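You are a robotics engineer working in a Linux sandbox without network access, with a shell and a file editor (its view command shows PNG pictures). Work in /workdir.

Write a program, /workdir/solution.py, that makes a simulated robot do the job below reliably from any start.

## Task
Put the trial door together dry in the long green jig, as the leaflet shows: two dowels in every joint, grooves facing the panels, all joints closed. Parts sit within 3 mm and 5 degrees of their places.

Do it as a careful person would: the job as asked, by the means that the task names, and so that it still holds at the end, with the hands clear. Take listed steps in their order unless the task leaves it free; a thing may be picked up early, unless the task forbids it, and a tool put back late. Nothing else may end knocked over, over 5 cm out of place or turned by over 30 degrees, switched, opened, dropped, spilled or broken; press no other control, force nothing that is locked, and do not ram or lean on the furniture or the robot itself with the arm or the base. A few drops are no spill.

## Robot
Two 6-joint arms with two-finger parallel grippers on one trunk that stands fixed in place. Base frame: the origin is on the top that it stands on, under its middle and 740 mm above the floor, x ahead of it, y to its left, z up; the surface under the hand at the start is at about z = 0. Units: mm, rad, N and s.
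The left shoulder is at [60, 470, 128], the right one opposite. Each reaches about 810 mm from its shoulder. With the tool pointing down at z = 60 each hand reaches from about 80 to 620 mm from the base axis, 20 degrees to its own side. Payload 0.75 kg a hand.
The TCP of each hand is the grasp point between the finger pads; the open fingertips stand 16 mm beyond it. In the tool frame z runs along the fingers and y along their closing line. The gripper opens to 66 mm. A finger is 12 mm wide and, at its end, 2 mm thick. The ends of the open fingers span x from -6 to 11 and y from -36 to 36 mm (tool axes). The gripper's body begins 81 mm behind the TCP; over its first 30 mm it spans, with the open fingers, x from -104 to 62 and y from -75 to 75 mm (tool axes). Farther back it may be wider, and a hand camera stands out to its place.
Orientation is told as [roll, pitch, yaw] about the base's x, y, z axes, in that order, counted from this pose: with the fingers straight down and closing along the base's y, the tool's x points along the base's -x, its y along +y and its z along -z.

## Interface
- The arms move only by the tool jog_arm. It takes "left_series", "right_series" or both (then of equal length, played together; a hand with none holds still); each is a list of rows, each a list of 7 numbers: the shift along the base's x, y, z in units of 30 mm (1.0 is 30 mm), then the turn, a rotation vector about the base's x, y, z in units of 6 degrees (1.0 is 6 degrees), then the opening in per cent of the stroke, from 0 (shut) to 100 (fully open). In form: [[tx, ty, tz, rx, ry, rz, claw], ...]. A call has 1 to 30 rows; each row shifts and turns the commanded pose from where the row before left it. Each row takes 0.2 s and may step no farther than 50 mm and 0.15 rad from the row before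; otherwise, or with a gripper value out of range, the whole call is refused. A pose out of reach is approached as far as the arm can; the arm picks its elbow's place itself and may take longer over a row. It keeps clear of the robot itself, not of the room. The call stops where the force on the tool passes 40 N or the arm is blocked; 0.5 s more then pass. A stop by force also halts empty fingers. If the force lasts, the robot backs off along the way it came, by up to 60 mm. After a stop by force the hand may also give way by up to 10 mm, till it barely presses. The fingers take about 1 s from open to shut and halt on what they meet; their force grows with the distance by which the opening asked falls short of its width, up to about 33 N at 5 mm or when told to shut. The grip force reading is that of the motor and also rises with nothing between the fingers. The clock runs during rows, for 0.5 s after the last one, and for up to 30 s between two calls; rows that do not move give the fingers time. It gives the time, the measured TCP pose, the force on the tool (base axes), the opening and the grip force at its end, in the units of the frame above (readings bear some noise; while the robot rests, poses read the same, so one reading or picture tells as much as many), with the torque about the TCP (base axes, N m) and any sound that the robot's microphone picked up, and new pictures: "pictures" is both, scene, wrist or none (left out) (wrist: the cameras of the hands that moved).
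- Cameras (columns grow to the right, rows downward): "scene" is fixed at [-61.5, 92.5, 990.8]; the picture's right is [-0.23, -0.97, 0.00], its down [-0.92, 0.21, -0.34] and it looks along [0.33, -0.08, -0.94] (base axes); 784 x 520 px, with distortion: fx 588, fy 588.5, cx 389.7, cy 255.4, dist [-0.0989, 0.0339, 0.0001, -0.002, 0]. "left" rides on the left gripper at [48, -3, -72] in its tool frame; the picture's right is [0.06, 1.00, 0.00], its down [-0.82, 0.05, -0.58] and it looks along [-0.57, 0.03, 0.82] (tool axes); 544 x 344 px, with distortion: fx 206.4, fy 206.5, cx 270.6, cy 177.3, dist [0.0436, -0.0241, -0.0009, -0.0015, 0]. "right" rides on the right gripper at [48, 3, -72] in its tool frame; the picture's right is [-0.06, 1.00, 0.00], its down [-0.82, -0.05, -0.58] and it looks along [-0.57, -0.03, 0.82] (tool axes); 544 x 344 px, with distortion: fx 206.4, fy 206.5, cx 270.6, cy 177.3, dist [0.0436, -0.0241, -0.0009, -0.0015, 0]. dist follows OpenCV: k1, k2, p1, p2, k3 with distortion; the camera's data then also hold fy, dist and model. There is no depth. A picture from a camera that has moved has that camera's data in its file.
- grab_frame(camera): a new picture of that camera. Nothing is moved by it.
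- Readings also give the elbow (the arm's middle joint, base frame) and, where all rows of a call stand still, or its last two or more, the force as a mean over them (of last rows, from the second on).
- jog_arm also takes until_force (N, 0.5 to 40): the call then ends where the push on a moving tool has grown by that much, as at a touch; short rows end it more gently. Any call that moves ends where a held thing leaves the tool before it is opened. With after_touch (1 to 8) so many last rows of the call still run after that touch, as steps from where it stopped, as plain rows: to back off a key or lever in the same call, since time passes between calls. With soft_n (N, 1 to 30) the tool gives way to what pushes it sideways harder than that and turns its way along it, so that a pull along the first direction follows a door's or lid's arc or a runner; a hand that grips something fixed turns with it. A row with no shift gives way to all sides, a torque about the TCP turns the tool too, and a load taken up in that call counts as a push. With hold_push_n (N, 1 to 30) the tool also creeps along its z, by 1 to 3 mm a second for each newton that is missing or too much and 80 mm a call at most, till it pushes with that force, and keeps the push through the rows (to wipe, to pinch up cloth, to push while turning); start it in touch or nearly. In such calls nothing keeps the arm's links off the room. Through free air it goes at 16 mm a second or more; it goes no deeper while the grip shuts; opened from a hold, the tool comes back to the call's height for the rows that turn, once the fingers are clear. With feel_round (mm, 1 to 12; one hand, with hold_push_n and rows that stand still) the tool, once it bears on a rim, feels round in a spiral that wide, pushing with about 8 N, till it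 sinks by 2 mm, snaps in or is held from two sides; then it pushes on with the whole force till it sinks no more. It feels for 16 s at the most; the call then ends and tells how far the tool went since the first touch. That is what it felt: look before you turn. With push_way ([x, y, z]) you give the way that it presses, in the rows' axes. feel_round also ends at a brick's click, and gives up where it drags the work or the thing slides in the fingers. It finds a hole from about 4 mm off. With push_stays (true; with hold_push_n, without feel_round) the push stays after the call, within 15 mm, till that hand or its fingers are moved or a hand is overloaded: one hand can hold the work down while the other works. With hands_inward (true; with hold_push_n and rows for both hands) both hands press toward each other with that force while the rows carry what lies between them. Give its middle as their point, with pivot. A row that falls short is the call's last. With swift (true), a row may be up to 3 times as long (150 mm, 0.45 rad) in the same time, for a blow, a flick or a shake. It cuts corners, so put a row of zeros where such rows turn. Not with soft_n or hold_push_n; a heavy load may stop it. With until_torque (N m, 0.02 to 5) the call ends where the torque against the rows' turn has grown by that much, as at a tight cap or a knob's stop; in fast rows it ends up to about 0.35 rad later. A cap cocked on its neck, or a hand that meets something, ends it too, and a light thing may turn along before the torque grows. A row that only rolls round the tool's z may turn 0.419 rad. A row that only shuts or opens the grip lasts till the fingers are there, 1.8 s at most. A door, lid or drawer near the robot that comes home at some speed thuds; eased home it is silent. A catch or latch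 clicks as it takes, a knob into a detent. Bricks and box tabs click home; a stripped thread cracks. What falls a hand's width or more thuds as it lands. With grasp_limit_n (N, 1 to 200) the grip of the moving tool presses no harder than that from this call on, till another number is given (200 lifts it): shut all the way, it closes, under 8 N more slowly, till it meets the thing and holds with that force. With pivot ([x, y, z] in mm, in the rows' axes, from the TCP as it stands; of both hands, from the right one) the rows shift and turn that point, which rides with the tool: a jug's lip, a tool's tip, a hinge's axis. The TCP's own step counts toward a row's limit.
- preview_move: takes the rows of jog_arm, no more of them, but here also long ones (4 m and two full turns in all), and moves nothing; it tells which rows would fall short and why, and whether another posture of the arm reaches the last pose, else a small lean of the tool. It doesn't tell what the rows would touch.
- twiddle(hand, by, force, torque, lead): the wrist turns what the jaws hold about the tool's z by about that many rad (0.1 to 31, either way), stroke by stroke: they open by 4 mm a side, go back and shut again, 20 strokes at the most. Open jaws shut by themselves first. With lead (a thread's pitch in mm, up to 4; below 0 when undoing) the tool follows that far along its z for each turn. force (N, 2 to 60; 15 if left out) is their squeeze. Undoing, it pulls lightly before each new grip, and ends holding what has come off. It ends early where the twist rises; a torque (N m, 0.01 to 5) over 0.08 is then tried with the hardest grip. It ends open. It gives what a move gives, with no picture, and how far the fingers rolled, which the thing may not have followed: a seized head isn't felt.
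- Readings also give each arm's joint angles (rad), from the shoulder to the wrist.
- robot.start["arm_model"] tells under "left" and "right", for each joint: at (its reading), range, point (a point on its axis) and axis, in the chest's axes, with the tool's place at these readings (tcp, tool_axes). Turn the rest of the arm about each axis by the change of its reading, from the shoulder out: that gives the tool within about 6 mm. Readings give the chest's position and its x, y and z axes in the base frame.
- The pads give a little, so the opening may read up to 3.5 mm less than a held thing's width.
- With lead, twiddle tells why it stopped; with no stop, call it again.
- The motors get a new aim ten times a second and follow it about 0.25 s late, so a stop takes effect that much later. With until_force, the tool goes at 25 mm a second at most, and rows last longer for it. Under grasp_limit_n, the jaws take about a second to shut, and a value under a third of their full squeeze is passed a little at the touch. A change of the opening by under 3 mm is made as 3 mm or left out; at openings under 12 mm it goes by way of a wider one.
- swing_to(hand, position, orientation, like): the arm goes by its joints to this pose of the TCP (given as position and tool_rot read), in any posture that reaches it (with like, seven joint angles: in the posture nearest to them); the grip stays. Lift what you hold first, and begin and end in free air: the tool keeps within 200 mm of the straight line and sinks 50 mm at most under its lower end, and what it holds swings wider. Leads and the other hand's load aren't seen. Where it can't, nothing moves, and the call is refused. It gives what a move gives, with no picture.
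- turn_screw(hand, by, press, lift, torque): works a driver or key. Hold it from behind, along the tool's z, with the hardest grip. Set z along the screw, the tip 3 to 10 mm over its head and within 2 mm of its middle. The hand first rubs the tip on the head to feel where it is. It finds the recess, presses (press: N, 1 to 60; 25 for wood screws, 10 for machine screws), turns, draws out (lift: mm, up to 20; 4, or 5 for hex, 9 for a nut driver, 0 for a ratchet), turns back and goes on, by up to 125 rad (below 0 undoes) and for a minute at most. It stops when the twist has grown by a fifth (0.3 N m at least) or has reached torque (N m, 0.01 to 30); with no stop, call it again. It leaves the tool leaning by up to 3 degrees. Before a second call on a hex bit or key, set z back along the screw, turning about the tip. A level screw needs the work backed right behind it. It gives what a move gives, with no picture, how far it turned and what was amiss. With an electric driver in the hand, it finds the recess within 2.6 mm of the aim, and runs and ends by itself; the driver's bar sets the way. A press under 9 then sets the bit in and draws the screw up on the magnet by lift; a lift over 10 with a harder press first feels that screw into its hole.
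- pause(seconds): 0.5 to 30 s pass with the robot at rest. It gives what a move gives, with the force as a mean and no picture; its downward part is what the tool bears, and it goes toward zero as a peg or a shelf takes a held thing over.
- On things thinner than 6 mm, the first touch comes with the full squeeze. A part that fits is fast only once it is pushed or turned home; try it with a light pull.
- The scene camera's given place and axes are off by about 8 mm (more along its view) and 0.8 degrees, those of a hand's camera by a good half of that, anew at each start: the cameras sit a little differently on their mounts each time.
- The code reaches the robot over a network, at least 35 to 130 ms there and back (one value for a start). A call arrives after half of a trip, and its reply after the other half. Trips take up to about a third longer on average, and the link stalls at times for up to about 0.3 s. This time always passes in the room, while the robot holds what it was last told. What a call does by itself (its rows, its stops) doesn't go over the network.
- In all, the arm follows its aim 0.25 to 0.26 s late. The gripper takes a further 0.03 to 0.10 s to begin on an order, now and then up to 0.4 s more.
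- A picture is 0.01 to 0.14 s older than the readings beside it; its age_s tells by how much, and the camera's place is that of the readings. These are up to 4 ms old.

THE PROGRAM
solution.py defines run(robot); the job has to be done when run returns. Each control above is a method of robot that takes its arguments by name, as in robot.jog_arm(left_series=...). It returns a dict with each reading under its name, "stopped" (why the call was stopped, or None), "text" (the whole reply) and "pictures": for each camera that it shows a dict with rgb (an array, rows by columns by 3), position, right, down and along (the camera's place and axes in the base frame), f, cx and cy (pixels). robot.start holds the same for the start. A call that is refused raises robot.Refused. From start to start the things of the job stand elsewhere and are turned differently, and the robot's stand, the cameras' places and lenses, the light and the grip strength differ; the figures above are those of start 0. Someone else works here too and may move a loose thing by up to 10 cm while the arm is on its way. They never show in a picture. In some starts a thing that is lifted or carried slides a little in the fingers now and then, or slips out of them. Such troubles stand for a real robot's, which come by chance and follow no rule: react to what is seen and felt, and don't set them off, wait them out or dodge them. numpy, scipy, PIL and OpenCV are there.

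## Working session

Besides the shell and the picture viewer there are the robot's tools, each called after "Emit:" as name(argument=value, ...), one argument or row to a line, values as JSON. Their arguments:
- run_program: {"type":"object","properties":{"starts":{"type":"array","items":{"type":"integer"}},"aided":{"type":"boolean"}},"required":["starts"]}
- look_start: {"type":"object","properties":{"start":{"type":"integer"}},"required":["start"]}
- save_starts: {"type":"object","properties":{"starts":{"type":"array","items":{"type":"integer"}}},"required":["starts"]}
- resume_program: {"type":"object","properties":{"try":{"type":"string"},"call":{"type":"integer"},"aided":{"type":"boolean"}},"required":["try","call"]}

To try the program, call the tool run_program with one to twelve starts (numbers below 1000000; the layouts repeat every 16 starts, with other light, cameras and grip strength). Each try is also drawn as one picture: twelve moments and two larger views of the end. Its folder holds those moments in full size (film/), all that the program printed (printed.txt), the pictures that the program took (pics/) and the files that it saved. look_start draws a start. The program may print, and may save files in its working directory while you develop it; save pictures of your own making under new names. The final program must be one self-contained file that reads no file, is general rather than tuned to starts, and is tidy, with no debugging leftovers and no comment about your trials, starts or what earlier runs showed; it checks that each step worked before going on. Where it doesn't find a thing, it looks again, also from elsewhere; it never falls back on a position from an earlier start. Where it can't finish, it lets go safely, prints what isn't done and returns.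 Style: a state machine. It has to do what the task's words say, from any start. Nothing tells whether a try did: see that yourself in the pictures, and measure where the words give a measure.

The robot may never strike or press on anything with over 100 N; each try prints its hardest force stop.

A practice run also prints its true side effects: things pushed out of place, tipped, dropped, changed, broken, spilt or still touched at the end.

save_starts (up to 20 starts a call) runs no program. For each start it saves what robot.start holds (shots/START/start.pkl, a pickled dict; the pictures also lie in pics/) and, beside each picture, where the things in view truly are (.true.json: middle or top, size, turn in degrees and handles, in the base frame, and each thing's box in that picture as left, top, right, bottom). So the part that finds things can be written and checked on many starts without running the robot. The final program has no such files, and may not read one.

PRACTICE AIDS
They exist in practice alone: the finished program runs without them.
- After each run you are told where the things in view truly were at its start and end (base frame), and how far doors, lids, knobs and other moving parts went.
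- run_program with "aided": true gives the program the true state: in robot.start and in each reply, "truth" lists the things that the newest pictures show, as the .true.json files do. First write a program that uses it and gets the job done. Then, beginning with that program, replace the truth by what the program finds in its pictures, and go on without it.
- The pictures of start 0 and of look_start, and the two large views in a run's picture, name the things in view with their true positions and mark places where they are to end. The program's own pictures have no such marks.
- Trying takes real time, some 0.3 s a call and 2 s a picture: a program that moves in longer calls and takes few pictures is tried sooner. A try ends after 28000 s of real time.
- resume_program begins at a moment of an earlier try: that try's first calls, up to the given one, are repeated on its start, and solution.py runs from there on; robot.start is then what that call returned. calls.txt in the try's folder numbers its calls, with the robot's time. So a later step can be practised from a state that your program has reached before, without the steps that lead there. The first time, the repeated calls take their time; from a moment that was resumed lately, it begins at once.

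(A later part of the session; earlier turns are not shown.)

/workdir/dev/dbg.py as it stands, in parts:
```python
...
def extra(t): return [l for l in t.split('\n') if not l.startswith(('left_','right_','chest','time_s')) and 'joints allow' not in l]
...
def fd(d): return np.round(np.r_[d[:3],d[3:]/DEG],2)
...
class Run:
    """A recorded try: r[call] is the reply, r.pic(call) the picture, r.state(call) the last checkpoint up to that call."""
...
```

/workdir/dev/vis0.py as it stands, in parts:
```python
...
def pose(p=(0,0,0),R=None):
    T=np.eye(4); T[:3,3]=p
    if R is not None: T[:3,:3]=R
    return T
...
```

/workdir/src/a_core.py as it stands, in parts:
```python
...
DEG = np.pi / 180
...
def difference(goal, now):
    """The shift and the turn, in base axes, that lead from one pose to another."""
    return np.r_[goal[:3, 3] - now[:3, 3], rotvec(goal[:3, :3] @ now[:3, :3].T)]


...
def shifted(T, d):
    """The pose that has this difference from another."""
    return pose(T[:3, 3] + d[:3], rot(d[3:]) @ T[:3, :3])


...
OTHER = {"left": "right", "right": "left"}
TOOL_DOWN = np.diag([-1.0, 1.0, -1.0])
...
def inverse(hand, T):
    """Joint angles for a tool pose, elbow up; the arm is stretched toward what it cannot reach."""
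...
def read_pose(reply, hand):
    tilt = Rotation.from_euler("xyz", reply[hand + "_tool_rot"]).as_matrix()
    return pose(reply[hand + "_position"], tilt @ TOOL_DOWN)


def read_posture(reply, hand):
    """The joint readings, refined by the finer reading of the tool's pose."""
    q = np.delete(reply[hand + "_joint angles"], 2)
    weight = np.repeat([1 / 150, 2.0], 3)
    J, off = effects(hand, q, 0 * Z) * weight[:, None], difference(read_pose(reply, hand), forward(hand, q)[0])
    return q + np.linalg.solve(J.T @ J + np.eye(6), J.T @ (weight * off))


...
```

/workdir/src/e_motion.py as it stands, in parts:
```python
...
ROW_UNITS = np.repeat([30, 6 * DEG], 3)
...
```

```bash
cd /workdir && cat > dev/sync.py <<'E'
"""sync.py RUN hand from to: commanded minus measured pose after each call"""
exec(open('/workdir/dev/dbg.py').read())
r=Run(sys.argv[1]); h=sys.argv[2]; aim=read_pose(r[0],h)
for n in range(1,int(sys.argv[4])+1):
    c,k,d=r.R[n]
    if c=='swing_to' and k['hand']==h: aim=pose(k['position'],Rotation.from_euler('xyz',k['orientation']).as_matrix()@TOOL_DOWN)
    rows=k.get(h+'_series',[])
    for row in rows: aim=shifted(aim,np.array(row[:6])*ROW_UNITS)
    if c!='grab_frame' and n>=int(sys.argv[3]):
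        print(n,c[:3],k.get('hand','')[:1],len(rows),len(k.get(OTHER[h]+'_series',[])),'t=%.1f'%d['time_s'],fd(difference(aim,read_pose(d,h))),(inverse(h,aim)-read_posture(d,h))/DEG,[l[:100] for l in extra(d['text'])])
E
python3 dev/sync.py 066_start95 left 1 56;  python3 dev/sync.py 066_start94 left 1 56
```

```text
1 jog  3 0 t=1.2 [ 1.7  -2.8  -0.4   0.29  0.52 -0.  ] [ 0.32  0.83 -0.73  0.    0.45  0.32] []
2 swi l 0 0 t=2.9 [-5.2   1.5   8.1  -0.12 -1.26 -0.14] [-0.29 -1.53 -0.03  0.08  0.28 -0.41] []
3 jog  0 3 t=3.7 [-5.1   0.5   8.2  -0.12 -1.26 -0.14] [-0.1  -1.52 -0.06  0.08  0.29 -0.21] ['right hand out of reach, approached as far as the arm can: row 1 (row 1: the arm is stretched; short']
4 swi r 0 0 t=6.2 [-5.1   0.5   8.2  -0.12 -1.26 -0.14] [-0.1  -1.52 -0.06  0.08  0.29 -0.21] []
8 jog  20 20 t=18.3 [ 1.04 -3.31  3.88 -0.73 -0.69  0.14] [ 0.27  0.05 -0.79 -0.13 -0.26  0.41] []
11 jog  18 18 t=22.6 [-0.03 -0.5   4.46 -0.13 -0.67 -0.17] [ 0.18 -0.26 -0.53 -0.17  0.11 -0.02] []
14 jog  26 26 t=28.4 [-1.03 -0.8   4.15 -0.71 -0.38  0.03] [ 0.12 -0.47 -0.18  0.16 -0.15  0.19] []
17 jog  12 12 t=31.5 [ 0.15 -0.04  1.36 -0.3  -0.41 -0.4 ] [ 0.13 -0.38  0.29 -0.38 -0.36 -0.02] []
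20 jog  15 15 t=35.2 [ 2.26 -2.73  4.28 -0.59 -0.39 -0.01] [-0.04 -0.09 -0.71  0.03  0.07 -0.04] []
23 jog  9 9 t=37.7 [-2.84 -0.37 11.33 -1.34 -1.2  -0.18] [ 0.13 -1.62 -0.03  0.46 -0.07 -0.16] []
26 jog  16 16 t=41.6 [ 0.54  0.19  5.5  -0.26 -0.74  0.41] [ 0.04 -0.33 -0.53 -0.24  0.07  0.4 ] []
29 jog  20 0 t=76.2 [-1.71  2.57  9.3  -1.14 -1.69  0.2 ] [-0.26 -1.82  0.21  0.06 -0.44 -0.06] []
31 jog  29 0 t=82.7 [-2.87 -0.26  7.25 -0.32 -1.71  0.17] [ 0.06 -1.67  0.27  0.12 -0.43  0.05] []
33 jog  25 0 t=98.5 [ 0.3  -2.    0.51  0.07 -0.19  0.24] [ 0.3   0.11 -0.25 -0.16  0.    0.61] []
35 jog  11 0 t=102.2 [ 1.32 -0.5  -0.27 -0.37 -0.1   0.3 ] [-0.17  0.02  0.03  0.25 -0.4   0.02] []
36 jog  5 0 t=103.8 [ 2.1  -0.75  2.85 -0.83 -0.89  0.27] [-0.17 -0.62  0.26  0.17 -0.86  0.03] []
37 jog  6 0 t=105.5 [ 3.94 -3.83  3.79 -0.59 -0.62  0.1 ] [ 0.06  0.01 -0.85  0.15 -0.05  0.09] []
38 jog  5 0 t=107.1 [ 0.8  -1.61  3.25 -0.57 -0.64  0.12] [ 0.08 -0.56  0.09  0.11 -0.4   0.16] []
39 jog  6 0 t=108.8 [ 4.25 -3.7   4.66 -0.9  -0.7   0.1 ] [-0.07 -0.17 -0.81  0.34 -0.13 -0.12] []
40 jog  6 0 t=110.6 [ 2.67 -2.59  2.02 -0.39 -0.37  0.17] [ 0.03  0.12 -0.64  0.13  0.    0.13] []
41 jog  3 0 t=112.1 [ 2.67 -2.89  1.82 -0.39 -0.49  0.17] [ 0.12  0.11 -0.59  0.03 -0.13  0.29] []
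42 jog  10 0 t=114.7 [ 2.86 -3.78 17.18 -1.63 -2.1  -0.11] [ 0.17 -2.   -0.82  0.08  0.13  0.03] []
43 jog  9 0 t=117.1 [ 0.81  0.68  5.44 -0.69 -0.52 -0.02] [-0.27 -0.53 -0.38  0.22  0.06 -0.27] []
45 jog  23 0 t=123.2 [ 0.78 -5.05  7.64 -1.31 -0.53 -0.37] [ 0.14  0.   -1.48  0.17  0.11 -0.22] []
46 swi l 0 0 t=124.0 [ 0.73 -0.81 16.66 -1.65 -1.06 -0.  ] [ 0.02 -1.64 -0.27 -0.1  -0.03  0.04] []
47 jog  0 30 t=131.2 [ 0.73 -0.81 16.66 -1.65 -1.06 -0.  ] [ 0.02 -1.64 -0.27 -0.1  -0.03  0.04] []
48 jog  0 22 t=136.2 [ 0.73 -0.81 16.66 -1.65 -1.06 -0.  ] [ 0.02 -1.64 -0.27 -0.1  -0.03  0.04] []
51 jog  5 0 t=139.3 [ 2.39 -2.09  8.82 -1.14 -0.87  0.09] [-0.04 -0.82 -0.22 -0.19 -0.43  0.07] []
52 jog  4 0 t=140.7 [ 2.54 -2.42 18.43 -1.91 -1.24  0.08] [-0.06 -1.65 -0.53 -0.11 -0.15  0.02] []
53 jog  4 0 t=142.0 [ 0.36 -1.94 17.07 -1.74 -0.84 -0.01] [ 0.02 -1.63 -0.35  0.15  0.03  0.  ] []
56 jog  6 0 t=145.0 [ 0.72 -1.21  4.18 -0.59 -0.3  -0.01] [-0.01 -0.4  -0.09  0.05 -0.19 -0.02] []
1 jog  3 0 t=1.3 [ 1.1  -0.4  -1.3   0.06  0.57 -0.  ] [-0.05  0.51 -0.28  0.11  0.31 -0.01] []
2 swi l 0 0 t=2.9 [-5.7   1.6   7.4  -0.16 -1.38 -0.09] [-0.33 -1.71  0.28  0.1   0.04 -0.38] []
3 jog  0 3 t=3.6 [-5.7   1.5   7.4  -0.16 -1.38 -0.09] [-0.31 -1.71  0.28  0.11  0.04 -0.37] ['right hand out of reach, approached as far as the arm can: row 1 (row 1: the arm is stretched; short']
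4 swi r 0 0 t=6.2 [-5.7   1.5   7.3  -0.16 -1.38 -0.09] [-0.31 -1.71  0.3   0.11  0.02 -0.37] []
8 jog  22 22 t=18.9 [ 4.21 -3.64  4.64 -0.86 -0.84  0.02] [-0.11  0.29 -1.16 -0.07 -0.37 -0.09] []
11 jog  18 18 t=23.3 [ 0.9   0.01  4.17 -0.17 -0.64 -0.23] [-0.05 -0.13 -0.65 -0.03  0.12 -0.28] []
14 jog  26 26 t=29.3 [-0.2  -1.85  4.71 -0.58 -0.46  0.09] [ 0.21 -0.17 -0.71  0.08  0.12  0.33] []
17 jog  13 13 t=32.7 [ 0.49 -1.3   0.16 -0.15 -0.28 -0.83] [ 0.09 -0.08  0.13 -0.27 -0.52 -0.5 ] []
20 jog  15 15 t=36.5 [ 3.12 -2.56  4.32 -0.5  -0.27 -0.01] [-0.21  0.07 -0.93  0.16  0.28 -0.28] []
23 jog  9 9 t=39.1 [ 0.37 -0.36 14.86 -1.3  -1.71 -0.08] [-0.18 -1.48 -0.99  0.34  0.44 -0.11] []
26 jog  16 16 t=43.4 [ 1.23 -0.09  6.29 -0.28 -0.52  0.23] [-0.05  0.02 -1.23 -0.06  0.6   0.15] []
29 jog  19 0 t=78.0 [-3.16  2.36  8.05 -0.88 -1.36  0.19] [-0.27 -1.76  0.26  0.19 -0.14 -0.07] []
31 jog  30 0 t=84.7 [-1.63 -0.03  6.62 -0.36 -1.74  0.05] [-0.29 -1.39  0.13  0.45 -0.32 -0.42] []
33 jog  0 30 t=101.9 [-1.53 -0.03  6.62 -0.3  -1.74  0.05] [-0.27 -1.38  0.11  0.41 -0.32 -0.4 ] []
34 jog  0 7 t=103.9 [-1.53 -0.03  6.62 -0.3  -1.74  0.05] [-0.27 -1.38  0.11  0.41 -0.32 -0.4 ] []
35 jog  30 0 t=110.6 [ 2.97 -0.41  8.46 -0.73 -1.    0.13] [-0.14 -0.57 -0.5  -0.11 -0.2  -0.02] []
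36 jog  9 0 t=113.0 [ 1.03 -2.21  7.2  -1.05 -0.9   0.02] [ 0.07 -0.83  0.27 -0.02 -0.81  0.13] []
38 jog  11 0 t=116.7 [ 3.64  0.4   4.75 -0.75 -0.53  0.22] [-0.33 -0.56  0.22  0.1  -0.61 -0.11] []
39 jog  7 0 t=118.7 [ 4.25 -1.67 16.64 -1.52 -1.33  0.23] [-0.22 -1.49 -0.23 -0.01 -0.3   0.02] []
40 jog  7 0 t=120.7 [ 3.69 -1.66 17.8  -1.66 -1.18  0.11] [-0.23 -1.71 -0.04  0.18 -0.3  -0.11] []
41 jog  7 0 t=122.7 [ 4.1  -2.42 22.4  -1.71 -1.18  0.22] [-0.22 -1.77 -0.8   0.21  0.45 -0.04] []
42 jog  8 0 t=125.1 [ 4.48 -3.3  23.83 -1.98 -1.42  0.11] [-0.2  -1.83 -0.95  0.24  0.34 -0.13] []
43 jog  8 0 t=127.3 [ 4.49 -3.84 25.33 -2.12 -1.47  0.11] [-0.19 -1.9  -1.11  0.29  0.44 -0.14] []
44 jog  3 0 t=128.9 [ 4.09 -4.04 24.33 -1.82 -1.69  0.03] [-0.02 -1.89 -0.93 -0.09  0.29  0.  ] []
45 jog  10 0 t=131.5 [ 3.52 -2.9  36.2  -2.84 -2.59 -0.27] [-0.04 -3.08 -0.89 -0.11  0.12 -0.3 ] []
46 jog  5 0 t=133.1 [ 1.98 -0.63 10.78 -0.82 -0.83 -0.21] [-0.09 -0.65 -0.76 -0.06  0.24 -0.3 ] []
48 jog  15 0 t=137.7 [ 0.9  -2.08 24.76 -2.6  -1.49 -0.23] [-0.02 -2.82 -0.12  0.17 -0.09 -0.29] []
49 swi l 0 0 t=138.5 [ 1.21 -2.01 13.82 -1.41 -0.92  0.01] [ 0.01 -1.43 -0.29 -0.01  0.    0.02] []
50 jog  0 30 t=145.8 [ 1.21 -2.01 13.82 -1.41 -0.92  0.01] [ 0.01 -1.43 -0.29 -0.01  0.    0.02] []
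51 jog  0 27 t=151.8 [ 1.21 -2.01 13.92 -1.41 -0.92  0.01] [ 0.01 -1.44 -0.3  -0.01  0.01  0.02] []
54 jog  5 0 t=155.0 [ 2.69 -1.36  5.44 -0.75 -0.37  0.04] [-0.23 -0.43 -0.32  0.14 -0.11 -0.22] []
```

```bash
cd /workdir && ls && ls src dev && wc -l src/*.py && diff -r src /tmp/src_069 && echo same
```

```text
dev
pics
runs
shots
solution.py
src
start0
dev:
dbg.py
depth.py
dow.py
dumpstock.py
e1.py
e2.py
e3.py
e4.py
e_give.py
e_side.py
e_tip.py
e_top.py
e_view.py
ed.py
endz.py
entry.py
entry2.py
f1.py
f2.py
fin.py
gauge.py
givefit.py
go.py
go1.py
go2.py
go3.py
go4.py
go5.py
go6.py
go7.py
go8.py
grips.py
hd.py
inhand.py
jt.py
kin0.py
lead.py
leadfit.py
lean.py
leans.py
leans2.py
lg
lib0.py
low.py
lq
lr
mk.py
mkstock.py
model0.py
mont.py
moves.py
ov.py
palm.py
par
par2
pc.py
pf.py
plot.py
pr.py
rd.py
rec.py
rel.py
seen.py
sh.py
shares.py
sid.py
splay.py
spot.py
sync.py
t_cal.py
t_find.py
t_jig.py
t_plan.py
t_size.py
t_stock.py
t_survey.py
t_tip.py
tip.py
tipz.py
top.py
tp
util.py
views.py
vis0.py
x0.py
x1.py
x2.py
x2lib.py
x3.py
x4.py
x5.py
x9.py
ylean.py
z.py
zz.py

src:
a_core.py
b_shapes.py
c_vision.py
d_find.py
e_motion.py
f_job.py
   163 src/a_core.py
   163 src/b_shapes.py
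   382 src/c_vision.py
   124 src/d_find.py
   301 src/e_motion.py
   979 src/f_job.py
  2112 total
same
```

```bash
cd /workdir && cat src/f_job.py
```

```text
# ----------------------------------------------------------------------------------- the job

HOME = {"left": pose((350, 460, 300), pointing(-45)), "right": pose((340, -540, 300), pointing(60))}
SLIDE_HEIGHT = {STILE: 27.0, MUNTIN: 27.0, PANEL: 36.0}  # at which a part passes over the dowels to its neighbour
GRIP_DEPTHS = {DOWEL: (11,), LOWER_RAIL: (13,), UPPER_RAIL: (20, 16, 12), FALLEN_RAIL: (9,)}
APPROACH = 13.0  # the gap up to which a part is carried before it is aimed by sight
ENGAGED = 3.3  # how far aside from its seat a part may be with the panel still in the groove
LEEWAYS = {LOWER_RAIL: (0.8, 0.8, 1.5), DOWEL: (0.4, 0.4, 1.5), STILE: (0.5, 0.5, 1.5), MUNTIN: (0.5, 0.5, 1.5),
           PANEL: (0.9, 1.5, 3), UPPER_RAIL: (0.4, 0.4, 1.5)}  # within which a part is aimed before it is lowered

# How far a part is likely to shift and turn, in its own axes: in the fingers between two looks, and off its seat.
HELD_PLAY = np.array([0.003, 0.12, 0.2, 0.003, 1e-4, 1e-4])
RACKED_PLAY = (0.2, 0.2, 0.3, 0.005, 0.005, 1e-4)
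SEATED_PLAY = {LOWER_RAIL: (0.2, 0.5, 0.05, 1e-4, 1e-4, 3e-4), DOWEL: (0.1, 0.1, 0.5, 0.01, 0.01, 1e-4),
               STILE: (0.15, 0.15, 0.25, 0.005, 0.008, 0.004), MUNTIN: (0.15, 0.15, 0.25, 0.005, 0.008, 0.004),
               PANEL: (0.3, 1, 0.4, 0.003, 0.008, 0.003), UPPER_RAIL: (1.2, 0.6, 0.8, 0.004, 0.008, 0.004)}

# The state that mends it when a state goes wrong, and how often a state is entered for one piece at the most.
REMEDIES = {"take_stock": "survey", "choose": "search", "reach": "search", "grasp": "let_go", "hoist": "carry",
            "slide": "back_off", "zip": "back_off", "poise": "back_off", "lower": "lift", "push": "lift",
            "press": "revisit", "check": "regrip", "regrip": "let_go"}
ENDINGS = {"give_up": "withdraw", "withdraw": "retire", "retire": "report"}
PATIENCE = {"zip": 12, "back_off": 12, "poise": 30, "lower": 30, "lift": 30, "check": 14}

# Where the left hand looks round from, counted from the jig's middle, with heading and tilt.  The right mirrors it.
OUTLOOKS = (((-40, 170, 260), 0, 0), ((60, 290, 290), -90, 0), ((-10, 170, 270), 50, 0), ((-80, 130, 140), 0, 20),
            ((-30, 150, 120), -70, 0), ((0, 170, 200), -90, 30), ((110, 190, 260), -20, 0))

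# How a hand watches a point of the door, the best first: distance, swing toward the front, slant, and the fingers' dip.
VIEWS = tuple(sorted(product((180, 210, 250, 300, 360), (45, 33, 57, 22, 70, 12), (72, 60, 82, 48), (12, 21, 34)),
                     key=lambda view: np.abs(np.subtract(view, (0, 45, 72, 0))) @ (1, 2, 2, 3)))
FRONT_VIEWS = (*product((150, 180), (57, 70, 45), (48, 36), (34, 21)), *VIEWS)


class Tipped(Trouble):
    """The door leans on the side of the jig's slot."""


class Piece:
    """A place in the door: what goes there, on which piece it sits and where, and which hand puts it there."""

    def __init__(self, name, shape, hand, support, seat, sideways=0):
        self.name, self.shape, self.hand, self.support, self.seat = name, shape, hand, support, seat
        self.sideways = sideways  # it is slid in from its own +y (1) or -y (-1), so that groove and panel meet
        self.body = self.grip = None
        self.entry = {LOWER_RAIL: JIG_TOP - JIG_FLOOR, PANEL: GROOVE_DEEP, UPPER_RAIL: DOWEL_LONG - UPRIGHT_BORE,
                      DOWEL: support and support.shape.size[2] - seat[2, 3]}.get(shape, DOWEL_LONG - RAIL_BORE)

    def dowel_in(self, *shapes):
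        return self.shape is DOWEL and self.support.shape in shapes


def next_aim(misses, spread):
    """The offset from its seat at which a part is likeliest to enter, after it has not at these."""
    offsets = np.mgrid[-16:17, -16:17, -8:9].reshape(3, -1).T * np.divide(spread, 4)
    odds = (1 + norm(offsets / spread, axis=1) ** 2 / 3) ** -2.5
    for miss in misses:
        odds *= 1 - 0.85 * np.exp(-norm(offsets - miss, axis=1) ** 2 / 1.5)
    return offsets[odds.argmax()]


def grip_at(hand, offset, height, tilt):
    """The tool's pose in a part's axes when it grips so far toward the hand's own side, and is tilted that way."""
    return pose((0, offset * SIDE[hand], height), pointing(-90 * SIDE[hand], tilt)) @ pose(-FINGERTIP)


def steepest(hand, point):
    """The steepest pose, with the fingers closing through the door, in which a hand's fingertips reach a point."""
    poses = [pose(point) @ grip_at(hand, 0, 0, tilt) for tilt in range(0, 69, 3)]
    return next((T for T in poses if inverse(hand, T)[2] > 50 * DEG), poses[-1])


def leaflet(jig, offset):
    """The pieces in the leaflet's order.  Where that is free, it suits a jig that stands so far to the left."""
    rail = Piece("bottom rail", LOWER_RAIL, "left", jig, pose(JIG_FLOOR * Z))
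    groove = RAIL_HIGH - GROOVE_DEEP
    filling = [Piece("right stile", STILE, "left", rail, pose((0, JOINTS[2], RAIL_HIGH))),
               Piece("right panel", PANEL, "right", rail, pose((0, JOINTS[2] / 2, groove))),
               Piece("muntin", MUNTIN, "left", rail, pose((0, JOINTS[1], RAIL_HIGH))),
               Piece("left panel", PANEL, "right", rail, pose((0, JOINTS[0] / 2, groove))),
               Piece("left stile", STILE, "left", rail, pose((0, JOINTS[0], RAIL_HIGH)) @ HALF_TURN)]
    lower, upper = [], []
    for upright in filling[::-2]:
        for y in sorted(upright.seat[1, 3] + HOLES, key=lambda y: abs(offset + y)):
            bore, hand = pose((0, y, RAIL_HIGH)), "left" if offset + y > 0 else "right"
            lower.append(Piece("dowel under the " + upright.name, DOWEL, hand, rail, raised(bore, -RAIL_BORE)))
            upper.append(Piece("dowel in the " + upright.name, DOWEL, hand, upright,
                               inv(upright.seat) @ raised(bore, UPRIGHT_LONG - UPRIGHT_BORE)))
    top = Piece("top rail", UPPER_RAIL, "right", rail, pose((RAIL_HIGH + UPRIGHT_LONG) * Z))
    way = -1 if offset > 25 else 1
    for piece in filling[::way][1:]:
        piece.sideways = way * round(piece.seat[1, 1])
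    return [rail, *lower, *filling[::way], *upper, top]


class Job:
    """The state machine.  Each state is a method that returns the name of the next one."""

    def __init__(self, robot):
        self.rig = Rig(robot)
        self.world, self.blank = self.rig.world, self.rig.world.state()
        self.state, self.trouble, self.visits = "survey", None, Counter()
        self.todo, self.done, self.misses, self.pictures = [], [], [], []
        self.watched, self.hoisted = {}, dict(HOME)
        self.jig = self.rack = self.piece = self.part = self.source = self.hand = None

    def run(self):
        while self.state:
            self.visits[self.state] += 1
            if self.visits[self.state] > PATIENCE.get(self.state, 7):
                self.state = "give_up"
            if self.state != 'take_stock': save(self, '%s %s t=%.0f' % (self.state, self.piece and self.piece.name, self.rig.reply['time_s']))
            try:
                self.state = getattr(self, self.state)()
            except (Trouble, self.rig.robot.Refused) as trouble:
                log('TROUBLE', self.state, trouble)
                self.state, self.trouble = ENDINGS.get(self.state) or self.remedy(trouble), str(trouble)

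    def remedy(self, trouble):
        if self.holding() and not self.pinched():
            return "let_go"
        return "straighten" if isinstance(trouble, Tipped) else REMEDIES.get(self.state, self.state)

    # -- looking

    def outlooks(self, hand):
        """The poses to look round from; each time that they are used again they differ."""
        middle, side = self.world.place(self.jig)[:3, 3] * (1, 1, 0), SIDE[hand]
        again = (0, 1, -1)[(self.visits["survey"] + self.visits["search"] - 1) % 3]
        return [pose(middle + (x + 15 * again, y * side, z), pointing((heading + 10 * again) * side, tilt))
                for (x, y, z), heading, tilt in OUTLOOKS]

    def look(self, cameras, seated=()):
        """Takes pictures, and fits the jig, the rack and these seated bodies to them."""
        pictures = [self.rig.picture(camera) for camera in cameras]
        for body in (self.jig, self.rack):
            body.share = agreement(self.world, pictures, body)
        for body in seated:
            self.refit(pictures, body)
        log('  look', np.round([b.share for b in (self.jig, self.rack, *seated)], 2))
        if seated and abs(self.lean()) > 16:
            raise Tipped("the door has tipped in the jig")
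        return pictures

    def refit(self, pictures, body):
        """Fits a seated body, which may have been pushed a little."""
        spread, steady = np.divide(SEATED_PLAY[body.shape], 4), body.shape in (LOWER_RAIL, DOWEL)
        if body is not self.part and not steady:
            splay = 0.4 if body is self.piece.support.body else 0.1
            spread *= (1, 1, 0, 1, 1, 0.3) if body.shape is PANEL else (1, 0, 0, splay, 1, 0.1)
        body.share = track(self.world, pictures, body, spread, steady=steady)

    def watch(self, hand, target, other_poses, views=VIEWS):
        """Puts a hand's camera where it sees a point from the front, out of the other arm's way."""
        world, side = self.world, SIDE[hand]
        space = Space(self.rig, hand, other_poses=[world.tool(OTHER[hand]), *other_poses], opening=66.0)
        last, there = self.watched.get((hand, views), (np.inf, None))
        if norm(target - last) < 30 and span(world.tool(hand), there) < 15 and space.room(there) > 10:
            return
        for distance, swing, slant, dip in views:
            heading = (swing - 90) * side
            sight, axes = pointing(heading, slant)[:, 2] * distance, pointing(heading, slant - dip)
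            T = pose(target - sight - axes @ world.mount[hand].value[:3, 3], axes)
            if space.room(T, 5) > 20 and world.cast(target - sight, sight[None])[0][0] > 1 - 45 / distance:
                log('  watch', hand, distance, swing, slant, dip)
                self.rig.arms[hand].opening, self.watched[hand, views] = 66.0, (target, T)
                return self.rig.travel(hand, T)
        raise Trouble("there is no place to watch from")

    def make_way(self, hand, poses):
        """Sends the other arm home if it is in the way of these poses."""
        other = OTHER[hand]
        space = Space(self.rig, other, floor=0.0, ignore=self.world.bodies, other_poses=poses)
        if space.room(self.world.tool(other)) < 15:
            self.rig.travel(other, HOME[other])

    # -- the piece in hand

    def seat(self, piece=None):
        piece = piece or self.piece
        return self.world.place(piece.support.body) @ piece.seat

    def ajar(self, aside, height, angle):
        """The part's pose so far aside from its seat and over it, with its top leaning away from its neighbour."""
        side = self.piece.sideways
        return self.seat() @ pose((0, side * aside, height)) @ turn(-angle * side * X, self.lip())

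    def mouth(self):
        """The seat that the part is aimed at.  An upright's top is kept free; the top rail follows the uprights."""
        if self.piece.shape is not UPPER_RAIL:
            return self.ajar(0, 0.5, 1.5 * DEG) if self.piece.shape in UPRIGHTS else self.seat()
        leans = [apply(self.world.place(p.body) - self.seat(p), UPRIGHT_LONG * Z)
                 for p in self.done if p.shape in UPRIGHTS]
        return pose(np.median(leans, 0) * (1, 1, 0)) @ self.seat()

    def hover(self, gap):
        """The part's pose at a gap from where it first meets the door."""
        if self.piece.sideways:
            return self.ajar(gap + 4, SLIDE_HEIGHT[self.piece.shape] + 2, 3.5 * DEG)
        return self.ajar(0, self.piece.entry + gap, 0)

    def poised(self):
        """The pose from which the shoulder alone lowers the part to where it is likeliest to enter the door."""
        piece, way = self.piece, self.rig.effects(self.hand, self.in_tool())[:, 1]
        gap = np.clip(self.height() - piece.entry, 4, 5.5)
        sunk, half = 3.5 if piece.dowel_in(LOWER_RAIL) else 0.5, piece.shape.size[1] / 2
        guided = piece.sideways and piece.shape is not PANEL
        x, y, ends = next_aim(self.misses, (0.6, 1.3, 0.1) if guided else (1, 1, half / 250))
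        aim = shifted(self.mouth(), np.array([x, y, piece.entry - sunk, 0, 0, ends / half]))
        aim = shifted(aim, way / way[2] * (gap + sunk))
        play = np.array([0, 2, 0, DEG, 0, 0]) * (piece.shape is PANEL)  # a panel is left as the groove holds it
        return shifted(aim, np.clip(difference(self.world.place(self.part), aim), -play, play))

    def lip(self):
        """The point of the part that first meets the door."""
        return -self.piece.sideways * self.piece.shape.size[1] / 2 * Y

    def in_tool(self, point=(0, 0, 0)):
        return apply(self.part.place.value, point)

    def pinch(self):
        """The point of the part that lies between the fingers."""
        return apply(inv(self.world.place(self.part)) @ self.world.tool(self.hand), FINGERTIP - 7 * Z) * (0, 1, 1)

    def neighbours(self):
        """The seated bodies round the present piece's place, from the bottom up."""
        piece = self.piece
        return [p.body for p in self.done if p is not piece and (p.shape, piece.shape) != (DOWEL, DOWEL)
                and abs((inv(self.seat()) @ self.seat(p))[1, 3]) < (p.shape.size[1] + piece.shape.size[1]) / 2 + 20]

    def miss(self, goal, point=(0, 0, 0)):
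        """By how much a point of the part, and its axes, are off a pose, in the jig's axes."""
        off = difference(self.world.place(self.part) @ pose(point), goal @ pose(point))
        return (off.reshape(2, 3) @ self.world.place(self.jig)[:3, :3]).ravel()

    def height(self):
        return self.miss(self.seat())[2]

    def aside(self, height=0.0):
        """How far the part's leading edge, at a height on it, is short of its place at its neighbour."""
        return self.piece.sideways * apply(inv(self.seat()) @ self.world.place(self.part), height * Z)[1]

    def plumb(self):
        """The part's pose if it stood as high as it does in a door that is plumb."""
        support = self.piece.support
        return raised(self.seat(support) @ self.piece.seat if support.support else self.seat(), self.height())

    def standing(self):
        """The pieces that stand on the bottom rail, but for the dowels."""
        return [p for p in (*self.done, self.piece)
                if p.shape not in (LOWER_RAIL, DOWEL) and p.body and p.body.bearer not in SIDE]

    def lean(self):
        """How far the door's top has been seen off the jig's middle."""
        tops = [apply(self.world.place(p.body), p.shape.size[2] * Z) for p in self.standing() if p.body.share > 0.6]
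        return max((apply(inv(self.world.place(self.jig)), top)[0] for top in tops), key=abs, default=0.0)

    def splay(self):
        """How far the upright that the present dowel is in leans along the door, at the dowel's top."""
        return apply(self.seat() - self.seat(self.piece.support) @ self.piece.seat, DOWEL_LONG * Z)[1]
< truncated lines 262-690 >
...t = self.rig, self.hand, self.world.tool(self.hand)
        over = pose((0, self.splay(), self.piece.entry))
        rig.jaws(hand, 56.0)
        rig.go(hand, raised(over @ self.covering()[1], 3), step=10)
        self.look([hand])
        rib, home = self.covering()
        log('  over', hand, rib[0], apply(self.world.tool(hand) - home, rib), rig.force(hand), round(over[1, 3], 1))
        rig.bring(hand, over @ home, rib, (1, 0.8, 2))
        rig.jaws(hand, THICK + 1)
        log('  touch', hand, rib[0], rig.width(hand), apply(self.world.tool(hand) - home, rib))
        return Hold(rig, hand, rib, home, way_out, over[1, 3])

    def straddle(self):
        """Lays both palms on the top rail.  The fingers flank the stiles, which keeps the open joints from buckling."""
        rig, world = self.rig, self.world
        for hand in SIDE:
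            rig.arms[hand].opening = 66.0
            rig.travel(hand, self.astride(hand, 85))
        self.look(SIDE, self.neighbours())
        rig.follow({hand: rig.line(hand, [raised(self.astride(hand, away), 7) for away in (30, 0)], 10)
                    for hand in SIDE})
        for hand in SIDE:
            rig.jaws(hand, THICK + 1)
        peek(self)
        rig.follow({hand: rig.line(hand, [self.astride(hand)], 2) for hand in SIDE})
        log('  touch', 'both', *[(apply(world.tool(h) - self.astride(h), PALM), rig.force(h)) for h in SIDE])
        home = self.seat() @ inv(world.place(self.part))
        return [Hold(rig, hand, PALM, home @ self.astride(hand), self.astride(hand, 85)) for hand in SIDE]

    def bear_on(self, touches):
        """Presses harder and harder, swaying so that no dowel jams, till the part sinks no more near its seat."""
        shape, force, hardest = self.piece.shape, 10, min(25 + 3 * self.visits["press"], 31)
        sway = (0.8, 1.1) if shape is DOWEL else (0, 1.6)
        enough, rounds, creep = (25, 30, 0.2) if shape is UPPER_RAIL else (16, 20, 0.4)
        heights = np.array([touch.off()[2] for touch in touches])
        for _ in range(rounds):
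            before, eased = heights, 3 * np.clip(heights.max() - heights - 2.5, 0, 2)
            try:
                self.rig.drive({touch.hand: touch.stroke(sway, force - less) for touch, less in zip(touches, eased)})
            except Trouble:
                hardest = force - 3
            heights = np.array([touch.off()[2] for touch in touches])
            log('  press', force, np.round(sway, 2), *[(t.hand[0] + ' %s %s') % (t.off(), self.rig.force(t.hand).round()) for t in touches]); peek(self)
            if heights.min() < -3.5 or (heights - before).max() > 4:
                raise Trouble("the fingers have come off the part")
            low, sunk = heights.max() < 3.2, (before - heights).max()
            if low and sunk < creep and force >= min(enough, hardest):
                return
            if force < enough if low else sunk < 4:
                force += 4 if force < 18 else 3
            force = min(force, hardest)
            if shape is UPPER_RAIL:
                sway = (0, 1.6 if low or sunk > 0.7 else min(sway[1] + 0.4, 3.6))
        raise Trouble("the part does not go home")

    def lift_off(self, touches):
        """Eases the press and takes the fingertips off the part without dragging or pulling it."""
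        rig, height = self.rig, np.mean([touch.off()[2] for touch in touches])
        if -3.5 < height < self.height() + 4:
            rig.drive({touch.hand: touch.stroke((), 5) for touch in touches})
            self.lodge(height - 1)
        for touch in touches:
            rig.relax(touch.hand)
            log('  left at', touch.off(), rig.width(touch.hand))
            if touch.way_out is not None:
                rig.jaws(touch.hand, 66.0)
            elif rig.width(touch.hand) > rig.arms[touch.hand].opening + 1:
                rig.jaws(touch.hand, self.piece.shape.size[0] + 4)
        rig.follow({touch.hand: rig.sink(touch.hand, touch.tip, -8) for touch in touches})
        for touch in touches:
            clear = raised(self.world.tool(touch.hand), 12 + max(self.height() - height, 0))
            rig.go(touch.hand, clear if touch.way_out is None else touch.way_out, step=8)

    def revisit(self):
        """Brings both hands back to a piece that is already in the door."""
        if self.piece.shape is not UPPER_RAIL:
            self.attend()
        return "check"

    def check(self):
        """Measures how the part sits, and ticks the piece off if it is home and plumb."""
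        piece, shape = self.piece, self.piece.shape
        in_rail, in_upright = piece.dowel_in(LOWER_RAIL), piece.dowel_in(*UPRIGHTS)
        if in_upright:
            self.world.loosen(piece.support.body, (0, 0, 0, 0.01, 0.01, 0))
        if shape is UPPER_RAIL:
            for hand in (self.hand, OTHER[self.hand]):
                self.watch(hand, apply(self.seat(), 140 * SIDE[hand] * Y), [])
        if not in_rail:
            self.look_at_door()
        off = self.miss(self.seat(), shape.size[2] * Z)
        log('  RESULT', piece.name, fd(off), round(self.part.share, 2), round(self.lean(), 1))
        if (self.part.share < 0.4 and shape is not DOWEL) or off[2] < -3.5:
            raise Trouble("the part is not seen in its place")
        if off[2] + abs(off[3]) * shape.size[1] / 2 > (3 if shape is PANEL else 1.8):
            self.trouble = "the part is not home"
            if shape in (LOWER_RAIL, PANEL) or (in_rail and abs(off[2] - 10.3) < 1.3):
                raise Trouble(self.trouble)
            return "press"
        lean = abs(self.splay()) - 0.7 if in_upright else max(abs(off[:2]))
        if in_upright: log('  splay', round(self.splay(), 1), round(piece.support.body.share, 2))
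        if shape not in (LOWER_RAIL, PANEL) and lean > 1.5 + 0.5 * self.visits["press"]:
            self.trouble = "the part leans"
            return "press"
        self.done.append(self.todo.pop(0))
        self.visits, self.misses = Counter(), []
        rail = self.done[0]
        rail.seat[1, 3] = rail.body.place.value[1, 3]
        self.assume_seated()
        return "choose"

    # -- states that mend

    def lift(self):
        """Lifts the part just off the door, to be aimed anew.  A dowel that takes the rail along had entered."""
        rig, hand, support = self.rig, self.hand, self.piece.support.body
        rig.relax(hand)
        start, share = self.world.tool(hand), support.share
        rig.go(hand, raised(start, self.piece.entry + 6 - self.height()), step=3)
        self.look_at_load(3)
        if self.piece.dowel_in(LOWER_RAIL) and support.share < 0.6 * share:
            rig.go(hand, start, step=2)
            return "push"
        return "back_off" if self.visits["lift"] % 8 == 0 else "poise"

    def back_off(self):
        """Takes the part off the door the way it came, unless a groove would drag a panel along."""
        if self.piece.sideways and self.aside() < ENGAGED:
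            return "zip"
        self.draw_back()
        return "carry"

    def draw_back(self):
        tool, goal = self.world.tool(self.hand), self.tool_for(self.hover(APPROACH))
        self.rig.go(self.hand, raised(tool, goal[2, 3] - tool[2, 3]), goal, step=4)

    def straighten(self):
        """Rights a door that has tipped: a free hand grips its top, where that belongs, and pushes it down."""
        rig, lean, hand = self.rig, self.lean(), OTHER[self.hand] if self.holding() else self.hand
        piece = max(self.standing(), key=lambda piece: (piece.shape is UPPER_RAIL, piece.seat[1, 3] * SIDE[hand]))
        _, long, high = piece.shape.size
        top = apply(self.seat(piece), (0, 0, high + self.height() * (piece is self.piece)))
        over = steepest(hand, top + (0.8 * lean, (long - WIDE) / 2 * SIDE[hand], 30))
        if self.holding():
            self.draw_back()
        elif self.piece.body:
            self.lodge(self.height())
        self.assume_seated(lean / (RAIL_HIGH + UPRIGHT_LONG))
        rig.jaws(hand, 66.0)
        for arm in (hand, OTHER[hand]):
            laden = arm == self.part.bearer and self.piece.shape is not DOWEL
            rig.travel(arm, self.hoisted[arm] if laden else HOME[arm])
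        rig.travel(hand, over)
        hold = Hold(rig, hand, FINGERTIP, pose((-0.8 * lean, 0, -48)) @ over)
        rig.go(hand, raised(over, -48), hold.home, step=3)
        self.assume_seated()
        rig.jaws(hand, 0.0)
        for _ in range(2):
            rig.drive({hand: hold.stroke((1.5, 0), 4)})
        rig.relax(hand)
        rig.jaws(hand, 66.0)
        rig.go(hand, raised(self.world.tool(hand), 45), step=10)
        return "carry" if self.holding() else "revisit"

    def regrip(self):
        """Takes hold again of a part that sits amiss."""
        self.grip_top()
        return "lift"

    def let_go(self):
        """Opens the hand and draws it back."""
        rig, world, hand, piece = self.rig, self.world, self.hand, self.piece
        if piece.body and self.holding():
            return "release"
        rig.jaws(hand, piece.shape.size[0] + 20)
        rig.go(hand, raised(world.tool(hand), 90 if piece.body and piece.shape is UPPER_RAIL else 45), step=10)
        return "revisit" if piece.body else "search"

    def search(self):
        """Looks for the part anew, from more and more places; a dowel is found by its rack."""
        if self.piece.shape is FALLEN_RAIL:
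            self.piece, self.todo = self.todo[1], self.todo[1:]
        rig, world, shape, pictures, found = self.rig, self.world, self.piece.shape, [], []
        hole = (inv(world.place(self.rack)) @ self.source)[:3, 3]
        if self.part in world.bodies:
            world.bodies.remove(self.part)
        self.part = self.piece.body = None
        for outlooks in ((0, 1), (2, 6)):
            for hand in SIDE:
                for T in [self.outlooks(hand)[k] for k in outlooks] + [HOME[hand]]:
                    if Space(rig, hand, opening=66.0).room(T) > 20:
                        rig.arms[hand].opening = 66.0
                        rig.travel(hand, T)
                        pictures.append(rig.picture(hand))
            pictures.append(rig.picture("scene"))
            if shape is not DOWEL:
                found = find_standing(world, pictures, [shape] + [FALLEN_RAIL] * (shape in RAILS))
            elif track(world, pictures, self.rack, (0.5, 0.2, 0.1, 1e-4, 1e-4, 0.002)) > 0.5:
                found = [world.add(DOWEL, pose(hole), RACKED_PLAY, self.rack)]
            rig.take(rig.reply)
            if found:
                break
        else:
            raise Trouble("the part cannot be found")
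        place = world.place(found[0])
        if shape is STILE and place[:3, 1] @ self.source[:3, 1] < 0:
            world.turn_about(found[0])
        if found[0].shape is FALLEN_RAIL:
            hand = "left" if place[1, 3] > 0 else "right"
            aloft = inv(world.place(self.jig)) @ pose((185, 80 * SIDE[hand], 240))
            self.todo.insert(0, Piece("fallen rail", FALLEN_RAIL, hand, (self.done + self.todo)[0].support, aloft))
        return "choose"

    def offer(self):
        """Holds out a rail that has lain flat, and is gripped by its edges, with its upper edge to the other hand."""
        rig, giver, taker, rail = self.rig, self.hand, OTHER[self.hand], self.todo[1]
        front = [(-RAIL_HIGH / 2, y, THICK / 2) for y in range(-120, 121, 10)]
        grooved = note('groove', shade(self.world, [rig.picture(taker)], self.part, front, 4.5 * Z)) < 0.8
        way = -1 if grooved == (rail.shape is LOWER_RAIL) else 1
        on_edge = pose((-way * RAIL_HIGH / 2, 0, THICK / 2), rot(90 * DEG * way * Y))
        rail.hand, rail.grip = taker, grip_at(taker, 20, RAIL_HIGH - 16, 36)
        grips = {giver: self.piece.grip, taker: on_edge @ rail.grip}
        spaces = {hand: Space(rig, hand, ignore=[self.part], other_poses=[HOME[OTHER[hand]]]) for hand in SIDE}

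        def room(place):
            return min(spaces[hand].room(place @ grips[hand] @ pose(-back * Z), 3) for hand in SIDE for back in (0, 45))

        places = [self.seat() @ pose((x, 0, z), rot(-roll * DEG * way * Y))
                  for x, z, roll in product((0, 20, 40), (-90, -55, -15, 25), (35, 45, 55))]
        log('  offer', way, [round(room(place)) for place in places])
        rig.travel(taker, HOME[taker])
        rig.travel(giver, self.tool_for(max(places, key=room)))
        self.world.put(self.part, giver, self.part.place.value @ on_edge, np.divide(UNSURE, 4))
        self.part.shape, self.source = rail.shape, self.source @ on_edge
        self.piece, self.todo, self.hand = rail, self.todo[1:], taker
        return "take_over"

    def take_over(self):
        """Takes the rail from the other hand by its faces."""
        rig, world, hand, giver = self.rig, self.world, self.hand, OTHER[self.hand]
        if not self.holding():
            rig.jaws(hand, THICK + 16)
            rig.travel(hand, world.place(self.part) @ raised(self.piece.grip, 45))
            note('offered', track(world, self.look([hand]), self.part, RACKED_PLAY))
            self.close_on(world.place(self.part))
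        rig.jaws(giver, RAIL_HIGH + 16)
        rig.go(giver, world.tool(giver) @ pose(-45 * Z), step=10)
        self.source = self.seat()
        return "carry"

    # -- states that end

    def give_up(self):
        """Takes a part that is still in the hand back to where it came from."""
        if not self.part or self.part.bearer not in SIDE or self.piece.body:
            return "withdraw"
        rig, goal = self.rig, self.tool_for(self.source)
        self.hand = hand = self.part.bearer
        rim = RACK_TOP - RACK_FLOOR if self.part.shape is DOWEL else HOLDER_TOP - HOLDER_FLOOR
        rig.go(hand, raised(self.world.tool(hand), 20), step=5)
        self.make_way(hand, [goal, raised(goal, 60)])
        rig.travel(hand, raised(goal, 50))
        self.look_at_load(2, alone=True)
        self.nudge(lambda: raised(self.source, rim + 4), 0 * Z, (0.6, 0.6, 2, 0.01, 0.01, 0.01))
        path = rig.line(hand, [self.tool_for(raised(self.source, rim - 9))], step=0.3)
        rig.sweep(hand, path, self.in_tool(), (2.5, 2.5), pace=0.7)
        rig.go(hand, self.tool_for(self.source), step=3)
        return "withdraw"

    def withdraw(self):
        if self.holding():
            self.world.put(self.part, None, self.world.place(self.part), UNSURE)
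            self.rig.jaws(self.hand, self.part.shape.size[0] + 16)
            self.rig.go(self.hand, raised(self.world.tool(self.hand), 45), step=10)
        return "retire"

    def retire(self):
        for hand in SIDE:
            self.rig.travel(hand, HOME[hand])
        return "report"

    def report(self):
        if self.done and not self.todo:
            print("The door is together.")
        else:
            print("Not done:", ", ".join(piece.name for piece in self.todo) or "the whole door", f"({self.trouble})")


def run(robot):
    Job(robot).run()
```

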